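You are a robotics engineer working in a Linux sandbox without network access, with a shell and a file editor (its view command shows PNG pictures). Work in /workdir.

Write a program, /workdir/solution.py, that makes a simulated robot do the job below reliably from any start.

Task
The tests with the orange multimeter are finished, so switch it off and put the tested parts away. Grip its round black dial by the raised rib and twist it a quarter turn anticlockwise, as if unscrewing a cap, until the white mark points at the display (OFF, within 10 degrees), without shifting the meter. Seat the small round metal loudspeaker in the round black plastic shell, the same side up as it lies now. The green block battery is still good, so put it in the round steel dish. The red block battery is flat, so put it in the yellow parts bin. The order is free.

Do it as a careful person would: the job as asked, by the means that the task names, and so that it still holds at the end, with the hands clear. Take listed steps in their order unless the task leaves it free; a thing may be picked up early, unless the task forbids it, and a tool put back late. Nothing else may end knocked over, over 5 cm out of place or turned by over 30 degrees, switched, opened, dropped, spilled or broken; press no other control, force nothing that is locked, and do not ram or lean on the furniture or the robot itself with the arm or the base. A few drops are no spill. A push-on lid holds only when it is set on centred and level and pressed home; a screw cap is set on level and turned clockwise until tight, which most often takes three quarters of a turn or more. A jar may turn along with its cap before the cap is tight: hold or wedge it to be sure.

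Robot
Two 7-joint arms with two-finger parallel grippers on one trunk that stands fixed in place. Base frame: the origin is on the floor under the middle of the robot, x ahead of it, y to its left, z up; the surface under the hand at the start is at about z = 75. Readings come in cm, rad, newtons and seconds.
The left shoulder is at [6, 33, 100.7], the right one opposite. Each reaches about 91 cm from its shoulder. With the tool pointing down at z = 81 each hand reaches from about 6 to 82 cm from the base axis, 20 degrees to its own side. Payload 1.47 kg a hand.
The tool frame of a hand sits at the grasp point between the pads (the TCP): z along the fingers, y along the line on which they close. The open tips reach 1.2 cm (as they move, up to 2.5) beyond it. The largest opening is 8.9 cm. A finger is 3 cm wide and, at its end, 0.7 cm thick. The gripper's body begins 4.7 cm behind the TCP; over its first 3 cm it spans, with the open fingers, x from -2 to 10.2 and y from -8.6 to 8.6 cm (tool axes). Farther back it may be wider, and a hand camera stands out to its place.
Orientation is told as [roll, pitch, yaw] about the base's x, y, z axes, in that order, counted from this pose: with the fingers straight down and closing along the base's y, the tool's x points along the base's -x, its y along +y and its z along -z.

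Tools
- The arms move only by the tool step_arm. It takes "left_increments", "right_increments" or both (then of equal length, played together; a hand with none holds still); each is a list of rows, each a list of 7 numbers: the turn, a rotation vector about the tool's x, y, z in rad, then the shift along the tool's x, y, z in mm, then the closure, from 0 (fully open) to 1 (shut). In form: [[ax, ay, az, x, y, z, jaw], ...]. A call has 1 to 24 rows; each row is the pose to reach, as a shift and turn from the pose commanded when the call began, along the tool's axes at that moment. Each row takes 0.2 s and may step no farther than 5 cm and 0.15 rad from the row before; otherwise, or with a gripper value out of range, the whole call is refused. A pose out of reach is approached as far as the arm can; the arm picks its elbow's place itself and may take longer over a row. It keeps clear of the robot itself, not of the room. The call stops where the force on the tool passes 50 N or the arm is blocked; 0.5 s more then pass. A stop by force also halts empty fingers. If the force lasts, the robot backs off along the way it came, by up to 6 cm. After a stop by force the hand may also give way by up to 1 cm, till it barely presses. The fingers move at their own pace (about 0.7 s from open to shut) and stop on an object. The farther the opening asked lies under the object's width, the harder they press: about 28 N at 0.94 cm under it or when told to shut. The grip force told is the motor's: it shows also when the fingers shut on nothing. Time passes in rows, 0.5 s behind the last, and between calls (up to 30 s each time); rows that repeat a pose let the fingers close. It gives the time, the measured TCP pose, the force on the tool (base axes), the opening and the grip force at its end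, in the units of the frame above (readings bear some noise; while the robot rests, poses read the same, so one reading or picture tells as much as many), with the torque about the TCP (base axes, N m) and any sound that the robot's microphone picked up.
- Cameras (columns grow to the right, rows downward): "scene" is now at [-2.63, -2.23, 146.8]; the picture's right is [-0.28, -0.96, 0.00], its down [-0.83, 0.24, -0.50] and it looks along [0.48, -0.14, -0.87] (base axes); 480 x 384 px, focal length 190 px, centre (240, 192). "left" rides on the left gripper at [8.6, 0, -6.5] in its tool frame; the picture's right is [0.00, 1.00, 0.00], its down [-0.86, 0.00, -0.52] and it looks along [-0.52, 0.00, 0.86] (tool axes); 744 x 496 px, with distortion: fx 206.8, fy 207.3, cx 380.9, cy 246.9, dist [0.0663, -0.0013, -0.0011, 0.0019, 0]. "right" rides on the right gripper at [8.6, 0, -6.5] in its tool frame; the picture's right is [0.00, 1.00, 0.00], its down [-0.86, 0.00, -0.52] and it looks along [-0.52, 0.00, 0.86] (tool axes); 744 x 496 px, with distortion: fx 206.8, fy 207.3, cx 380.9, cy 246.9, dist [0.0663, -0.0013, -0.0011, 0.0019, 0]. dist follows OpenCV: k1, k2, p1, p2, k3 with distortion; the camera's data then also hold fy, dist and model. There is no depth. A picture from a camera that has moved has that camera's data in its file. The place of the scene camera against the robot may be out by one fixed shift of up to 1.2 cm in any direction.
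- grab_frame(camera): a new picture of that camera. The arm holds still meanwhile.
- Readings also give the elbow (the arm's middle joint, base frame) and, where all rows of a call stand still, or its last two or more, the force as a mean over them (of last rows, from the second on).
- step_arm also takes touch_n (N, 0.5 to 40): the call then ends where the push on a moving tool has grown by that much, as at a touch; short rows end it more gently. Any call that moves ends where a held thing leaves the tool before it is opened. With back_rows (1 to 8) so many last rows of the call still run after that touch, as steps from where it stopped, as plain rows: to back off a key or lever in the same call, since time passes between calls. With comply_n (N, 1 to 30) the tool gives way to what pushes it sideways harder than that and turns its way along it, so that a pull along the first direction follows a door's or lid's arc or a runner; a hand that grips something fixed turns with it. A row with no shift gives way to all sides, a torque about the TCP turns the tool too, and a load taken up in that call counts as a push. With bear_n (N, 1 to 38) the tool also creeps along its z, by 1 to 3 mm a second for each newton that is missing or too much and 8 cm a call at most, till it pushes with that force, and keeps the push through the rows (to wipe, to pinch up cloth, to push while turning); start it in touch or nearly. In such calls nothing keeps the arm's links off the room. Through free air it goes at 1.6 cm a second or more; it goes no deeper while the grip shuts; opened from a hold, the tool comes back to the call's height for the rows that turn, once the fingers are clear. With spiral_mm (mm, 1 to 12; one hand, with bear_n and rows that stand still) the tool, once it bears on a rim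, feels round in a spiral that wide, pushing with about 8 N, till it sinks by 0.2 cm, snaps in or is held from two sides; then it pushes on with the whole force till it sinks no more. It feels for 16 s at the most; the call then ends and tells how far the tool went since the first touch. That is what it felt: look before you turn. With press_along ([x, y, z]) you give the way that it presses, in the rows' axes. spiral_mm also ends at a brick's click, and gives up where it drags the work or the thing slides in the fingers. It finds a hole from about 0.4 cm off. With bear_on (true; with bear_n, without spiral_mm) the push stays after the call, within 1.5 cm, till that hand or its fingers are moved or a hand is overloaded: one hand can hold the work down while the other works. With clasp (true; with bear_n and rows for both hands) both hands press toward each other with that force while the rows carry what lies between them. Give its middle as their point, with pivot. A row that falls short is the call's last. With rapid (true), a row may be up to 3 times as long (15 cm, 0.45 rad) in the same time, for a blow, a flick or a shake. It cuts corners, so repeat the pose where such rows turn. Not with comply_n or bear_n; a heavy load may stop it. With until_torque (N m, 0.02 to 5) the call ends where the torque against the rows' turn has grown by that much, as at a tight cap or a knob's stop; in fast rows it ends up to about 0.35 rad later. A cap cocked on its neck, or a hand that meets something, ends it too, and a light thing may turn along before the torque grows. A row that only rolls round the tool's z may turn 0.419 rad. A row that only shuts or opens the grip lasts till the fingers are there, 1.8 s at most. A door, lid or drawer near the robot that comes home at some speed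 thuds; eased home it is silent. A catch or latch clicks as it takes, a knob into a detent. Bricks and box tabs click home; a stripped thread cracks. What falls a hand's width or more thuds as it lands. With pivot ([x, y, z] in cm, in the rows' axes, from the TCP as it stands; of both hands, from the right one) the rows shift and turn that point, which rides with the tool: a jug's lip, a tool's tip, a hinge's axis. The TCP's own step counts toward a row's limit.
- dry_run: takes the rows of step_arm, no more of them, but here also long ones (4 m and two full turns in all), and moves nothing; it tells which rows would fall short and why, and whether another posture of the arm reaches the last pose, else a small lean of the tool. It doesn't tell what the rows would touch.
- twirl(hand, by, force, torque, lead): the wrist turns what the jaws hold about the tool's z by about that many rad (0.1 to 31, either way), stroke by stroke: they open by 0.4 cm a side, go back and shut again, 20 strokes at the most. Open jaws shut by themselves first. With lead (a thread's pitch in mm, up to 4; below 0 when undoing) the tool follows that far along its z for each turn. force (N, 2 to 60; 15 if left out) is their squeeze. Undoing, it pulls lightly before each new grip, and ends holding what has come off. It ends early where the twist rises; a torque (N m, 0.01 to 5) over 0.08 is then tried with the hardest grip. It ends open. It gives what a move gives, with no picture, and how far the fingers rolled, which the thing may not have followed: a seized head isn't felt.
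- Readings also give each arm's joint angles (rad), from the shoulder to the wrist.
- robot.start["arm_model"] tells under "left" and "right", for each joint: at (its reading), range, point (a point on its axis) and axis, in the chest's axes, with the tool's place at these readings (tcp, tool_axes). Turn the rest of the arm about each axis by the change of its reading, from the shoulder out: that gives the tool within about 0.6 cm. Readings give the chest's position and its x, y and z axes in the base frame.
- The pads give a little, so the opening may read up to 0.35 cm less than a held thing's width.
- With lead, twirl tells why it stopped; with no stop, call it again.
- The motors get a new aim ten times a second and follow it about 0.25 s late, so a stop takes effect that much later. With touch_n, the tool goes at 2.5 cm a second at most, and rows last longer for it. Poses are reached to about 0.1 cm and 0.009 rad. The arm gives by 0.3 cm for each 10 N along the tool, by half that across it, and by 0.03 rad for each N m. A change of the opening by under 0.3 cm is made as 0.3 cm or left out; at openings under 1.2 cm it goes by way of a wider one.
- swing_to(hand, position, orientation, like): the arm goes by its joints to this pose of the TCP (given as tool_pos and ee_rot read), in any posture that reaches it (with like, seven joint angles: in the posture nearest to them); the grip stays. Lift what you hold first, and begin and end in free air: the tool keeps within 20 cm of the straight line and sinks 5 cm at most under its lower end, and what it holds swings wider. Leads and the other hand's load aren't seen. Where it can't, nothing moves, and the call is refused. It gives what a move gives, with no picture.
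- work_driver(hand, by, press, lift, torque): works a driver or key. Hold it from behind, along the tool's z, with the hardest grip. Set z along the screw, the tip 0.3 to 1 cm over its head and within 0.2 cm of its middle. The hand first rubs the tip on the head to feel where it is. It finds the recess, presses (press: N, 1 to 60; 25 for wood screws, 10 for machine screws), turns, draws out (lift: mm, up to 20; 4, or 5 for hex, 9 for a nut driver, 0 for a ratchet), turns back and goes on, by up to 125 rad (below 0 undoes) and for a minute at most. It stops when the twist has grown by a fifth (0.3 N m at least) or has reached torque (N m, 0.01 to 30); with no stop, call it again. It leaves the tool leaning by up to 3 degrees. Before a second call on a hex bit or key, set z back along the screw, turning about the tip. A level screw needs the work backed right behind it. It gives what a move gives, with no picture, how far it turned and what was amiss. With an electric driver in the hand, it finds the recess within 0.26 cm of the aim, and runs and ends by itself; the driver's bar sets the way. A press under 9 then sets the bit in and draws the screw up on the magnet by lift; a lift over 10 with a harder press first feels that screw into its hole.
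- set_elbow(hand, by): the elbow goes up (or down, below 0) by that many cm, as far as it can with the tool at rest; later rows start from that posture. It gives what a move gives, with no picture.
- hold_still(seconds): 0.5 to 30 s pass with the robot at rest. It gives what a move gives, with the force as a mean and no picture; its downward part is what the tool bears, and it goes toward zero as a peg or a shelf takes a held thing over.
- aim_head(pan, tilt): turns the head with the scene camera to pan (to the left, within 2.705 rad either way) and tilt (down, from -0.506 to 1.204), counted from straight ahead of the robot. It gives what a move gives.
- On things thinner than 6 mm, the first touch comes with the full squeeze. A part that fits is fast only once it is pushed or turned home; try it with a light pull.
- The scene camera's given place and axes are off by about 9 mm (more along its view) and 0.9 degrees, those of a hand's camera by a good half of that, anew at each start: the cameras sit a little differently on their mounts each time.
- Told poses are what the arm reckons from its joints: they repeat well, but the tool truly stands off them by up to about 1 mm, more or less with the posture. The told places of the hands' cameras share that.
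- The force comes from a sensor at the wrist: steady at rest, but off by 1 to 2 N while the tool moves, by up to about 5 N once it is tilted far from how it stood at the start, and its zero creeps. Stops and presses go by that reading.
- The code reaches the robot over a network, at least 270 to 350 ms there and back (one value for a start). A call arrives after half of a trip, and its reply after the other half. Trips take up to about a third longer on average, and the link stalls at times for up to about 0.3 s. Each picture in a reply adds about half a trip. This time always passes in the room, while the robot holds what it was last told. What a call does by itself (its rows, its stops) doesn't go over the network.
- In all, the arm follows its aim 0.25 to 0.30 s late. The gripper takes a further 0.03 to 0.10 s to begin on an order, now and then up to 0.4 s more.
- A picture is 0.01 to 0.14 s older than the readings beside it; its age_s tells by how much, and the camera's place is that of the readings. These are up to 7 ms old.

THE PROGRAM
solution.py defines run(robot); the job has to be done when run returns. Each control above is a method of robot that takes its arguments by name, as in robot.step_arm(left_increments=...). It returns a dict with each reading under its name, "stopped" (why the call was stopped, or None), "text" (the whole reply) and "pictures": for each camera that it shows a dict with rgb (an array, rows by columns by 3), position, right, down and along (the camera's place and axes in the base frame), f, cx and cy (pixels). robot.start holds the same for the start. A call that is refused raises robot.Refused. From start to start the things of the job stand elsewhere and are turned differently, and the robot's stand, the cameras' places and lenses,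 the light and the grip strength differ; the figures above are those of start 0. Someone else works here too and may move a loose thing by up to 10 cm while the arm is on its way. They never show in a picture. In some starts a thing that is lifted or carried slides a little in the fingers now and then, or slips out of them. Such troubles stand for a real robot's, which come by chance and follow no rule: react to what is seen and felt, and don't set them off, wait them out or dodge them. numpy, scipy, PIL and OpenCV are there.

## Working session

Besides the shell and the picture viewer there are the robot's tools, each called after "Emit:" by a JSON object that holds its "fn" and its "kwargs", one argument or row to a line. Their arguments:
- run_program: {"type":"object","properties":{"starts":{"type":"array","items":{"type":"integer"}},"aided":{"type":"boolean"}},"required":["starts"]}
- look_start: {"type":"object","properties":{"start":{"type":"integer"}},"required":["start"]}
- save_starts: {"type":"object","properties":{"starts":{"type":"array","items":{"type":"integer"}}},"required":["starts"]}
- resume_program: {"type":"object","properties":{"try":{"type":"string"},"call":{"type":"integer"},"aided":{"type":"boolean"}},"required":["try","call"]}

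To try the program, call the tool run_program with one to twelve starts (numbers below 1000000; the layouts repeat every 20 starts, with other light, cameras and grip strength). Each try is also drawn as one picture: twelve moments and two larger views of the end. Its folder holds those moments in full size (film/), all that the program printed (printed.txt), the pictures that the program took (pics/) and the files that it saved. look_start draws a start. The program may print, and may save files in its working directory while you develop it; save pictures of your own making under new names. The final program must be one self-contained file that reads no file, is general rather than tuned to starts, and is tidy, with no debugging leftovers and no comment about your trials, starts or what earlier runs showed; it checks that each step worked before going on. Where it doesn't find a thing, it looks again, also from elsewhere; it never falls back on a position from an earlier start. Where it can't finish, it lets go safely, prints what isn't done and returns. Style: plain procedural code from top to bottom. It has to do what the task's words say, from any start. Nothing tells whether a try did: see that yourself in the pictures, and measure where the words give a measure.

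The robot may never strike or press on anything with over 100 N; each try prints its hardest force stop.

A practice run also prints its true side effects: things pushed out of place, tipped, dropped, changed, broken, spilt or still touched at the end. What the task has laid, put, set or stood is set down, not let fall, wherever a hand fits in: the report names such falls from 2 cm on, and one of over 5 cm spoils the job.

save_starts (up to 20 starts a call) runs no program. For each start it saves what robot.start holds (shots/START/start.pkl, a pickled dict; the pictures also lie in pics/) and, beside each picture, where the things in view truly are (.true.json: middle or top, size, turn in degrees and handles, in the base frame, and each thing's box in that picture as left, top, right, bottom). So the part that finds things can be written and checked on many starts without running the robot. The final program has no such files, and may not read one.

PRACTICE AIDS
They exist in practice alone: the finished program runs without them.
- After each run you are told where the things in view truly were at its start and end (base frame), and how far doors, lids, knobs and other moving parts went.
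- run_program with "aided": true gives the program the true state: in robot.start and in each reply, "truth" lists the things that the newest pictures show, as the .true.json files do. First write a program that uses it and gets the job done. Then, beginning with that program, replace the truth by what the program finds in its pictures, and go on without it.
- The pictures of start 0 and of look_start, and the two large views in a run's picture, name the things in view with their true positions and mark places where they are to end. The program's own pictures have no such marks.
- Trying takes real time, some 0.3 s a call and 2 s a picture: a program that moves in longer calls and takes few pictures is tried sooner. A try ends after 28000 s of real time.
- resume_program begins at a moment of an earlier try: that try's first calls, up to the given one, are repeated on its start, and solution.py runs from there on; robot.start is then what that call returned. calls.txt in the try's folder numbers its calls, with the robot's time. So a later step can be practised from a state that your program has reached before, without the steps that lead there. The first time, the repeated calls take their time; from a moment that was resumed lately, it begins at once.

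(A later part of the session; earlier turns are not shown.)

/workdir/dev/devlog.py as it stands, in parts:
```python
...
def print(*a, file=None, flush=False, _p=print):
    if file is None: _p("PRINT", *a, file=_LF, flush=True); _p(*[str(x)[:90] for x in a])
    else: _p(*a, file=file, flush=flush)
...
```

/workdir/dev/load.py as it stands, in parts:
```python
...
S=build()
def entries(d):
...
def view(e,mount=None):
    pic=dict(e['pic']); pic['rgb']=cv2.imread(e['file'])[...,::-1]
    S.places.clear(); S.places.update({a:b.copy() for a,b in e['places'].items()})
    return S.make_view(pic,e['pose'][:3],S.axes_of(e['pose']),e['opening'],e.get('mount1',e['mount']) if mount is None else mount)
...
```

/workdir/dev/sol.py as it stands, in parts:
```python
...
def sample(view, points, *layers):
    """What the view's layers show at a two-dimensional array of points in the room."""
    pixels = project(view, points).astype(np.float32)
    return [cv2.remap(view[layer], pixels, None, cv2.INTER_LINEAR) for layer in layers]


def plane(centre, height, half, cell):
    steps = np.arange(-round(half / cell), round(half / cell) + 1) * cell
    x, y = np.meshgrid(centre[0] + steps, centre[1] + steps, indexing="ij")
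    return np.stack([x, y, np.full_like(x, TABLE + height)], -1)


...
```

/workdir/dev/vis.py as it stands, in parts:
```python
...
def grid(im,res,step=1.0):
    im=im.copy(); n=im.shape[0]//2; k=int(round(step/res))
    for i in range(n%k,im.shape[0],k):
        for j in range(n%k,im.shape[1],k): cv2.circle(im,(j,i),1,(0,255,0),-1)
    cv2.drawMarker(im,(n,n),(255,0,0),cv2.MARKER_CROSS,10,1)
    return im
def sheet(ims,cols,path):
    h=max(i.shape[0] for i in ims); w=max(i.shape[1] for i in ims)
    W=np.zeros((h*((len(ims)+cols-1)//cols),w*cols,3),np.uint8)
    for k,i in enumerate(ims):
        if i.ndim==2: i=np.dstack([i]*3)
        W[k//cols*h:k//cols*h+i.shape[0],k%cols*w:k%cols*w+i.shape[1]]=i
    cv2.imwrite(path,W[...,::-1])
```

View /workdir/dev/a.png

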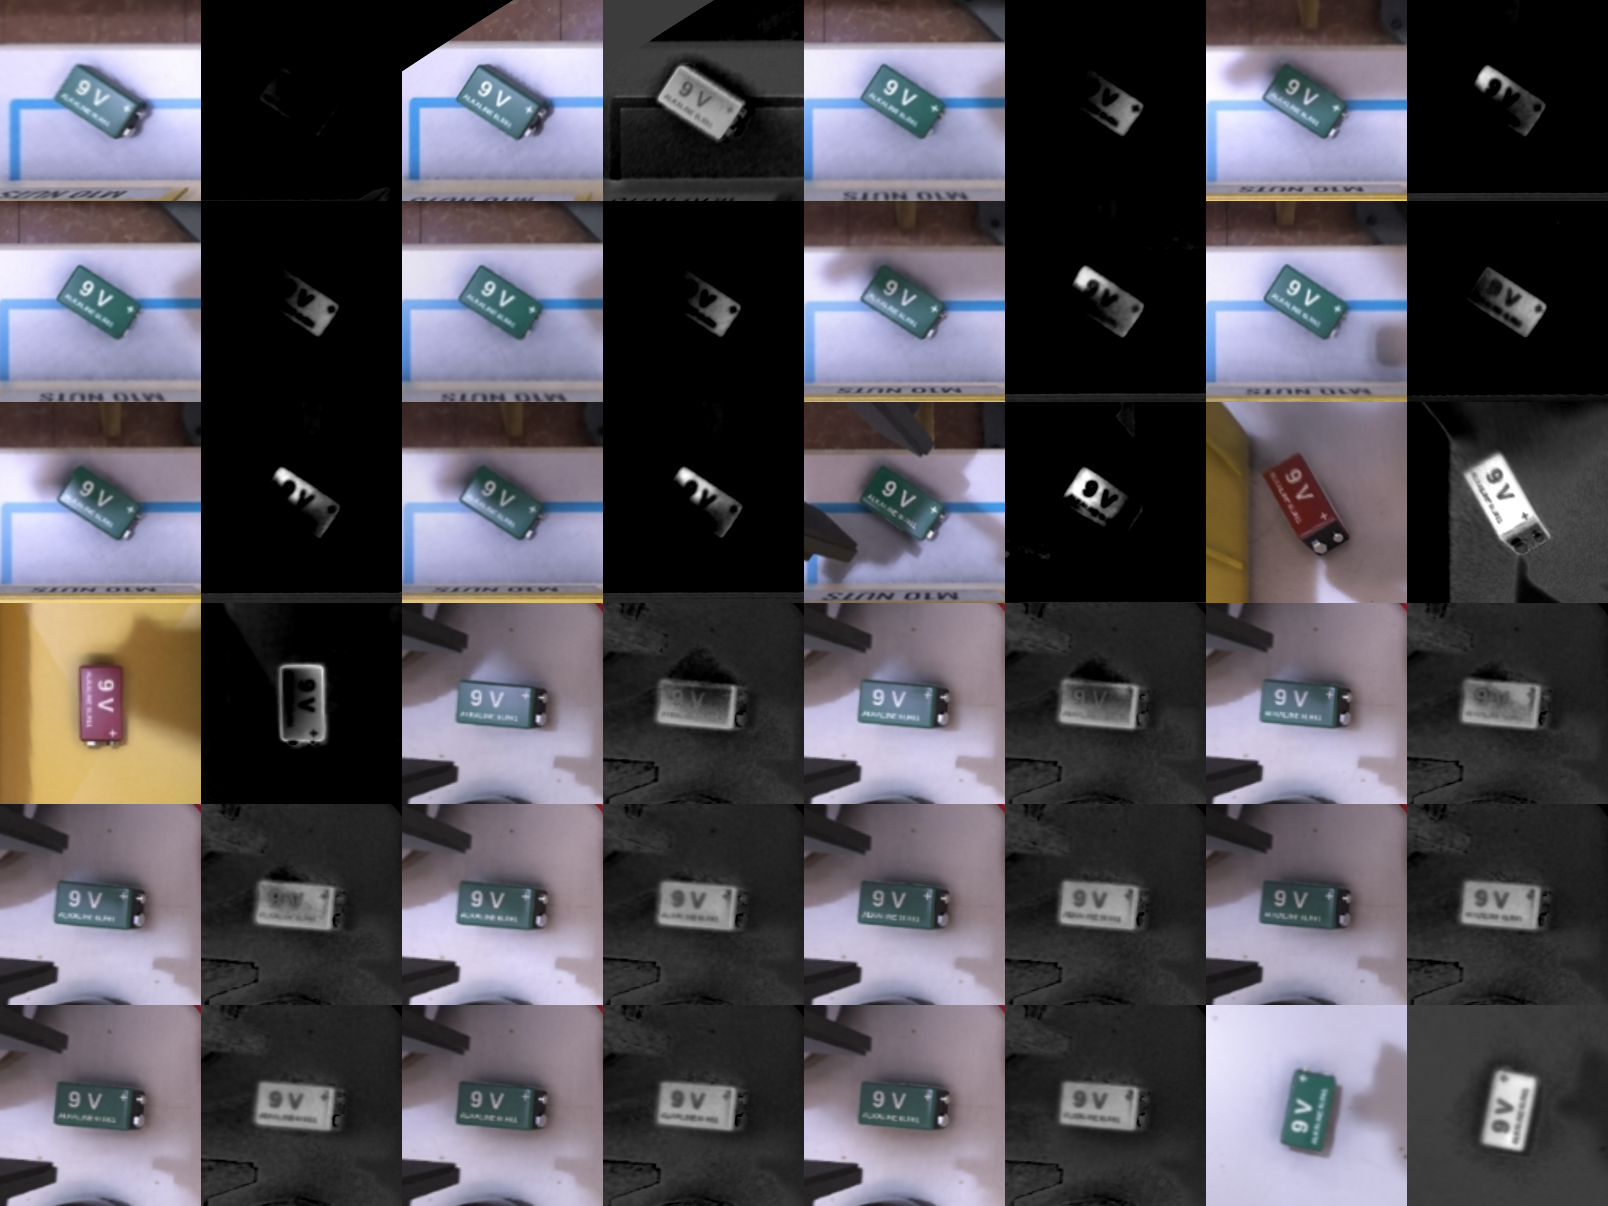

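```bash
cd /workdir/dev && cat > tw.py <<'E'
from load import *; import vis
L=entries('/workdir/runs/008_start0')
out=[]
for e in L[7:40:2]:
    v=view(e); g=S.plane([52,-12],0,7,.3); b,c=S.sample(v,g,'rgb','clear'); b=b[c>.99]
    if len(b)>500: out.append(np.median(b[b.min(1)>=np.percentile(b.min(1),75)],0).round().astype(int).tolist())
print(out)
ims=[]
R=[e for e in L if e['cam']=='right']
def vplane(p0,u,n,m,res=.06):
    a,h=np.meshgrid(np.arange(-n,n+1)*res,np.arange(m,-m-1,-1)*res)
    return np.array(p0)+a[...,None]*np.array(u)+h[...,None]*np.array([0,0,1.])
for e in R[0],R[1],[x for x in R if x['n']==101][0]:
    ims.append(vis.grid(S.sample(view(e),vplane([36.25,-39,81],[0,1,0],166,166),'rgb')[0].astype(np.uint8),.06))
for e in R[4],R[6]:
    ims.append(vis.grid(S.sample(view(e),vplane([42,-31.5,81],[1,0,0],166,166),'rgb')[0].astype(np.uint8),.06))
for e in R[1],R[2],R[3]:
    v=view(e); d=np.array([77,-42])-v['at'][:2]; d/=np.linalg.norm(d)
    ims.append(vis.grid(S.sample(v,vplane([77,-42,87],[-d[1],d[0],0],166,166,.08),'rgb')[0].astype(np.uint8),.08))
for e in R:
    if e['load']=='speaker': ims.append(cv2.resize(cv2.imread(e['file'])[100:400,230:530,::-1],(333,333)))
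vis.sheet(ims,5,'a.png')
E
python3 tw.py
```

```text
[[236, 229, 251], [197, 189, 214], [206, 199, 226], [248, 241, 255], [225, 220, 245], [194, 188, 214], [231, 225, 254], [251, 246, 255], [230, 223, 245], [206, 199, 218], [224, 216, 244], [229, 223, 253], [239, 232, 251], [190, 180, 199], [165, 150, 159], [206, 199, 226]]
```

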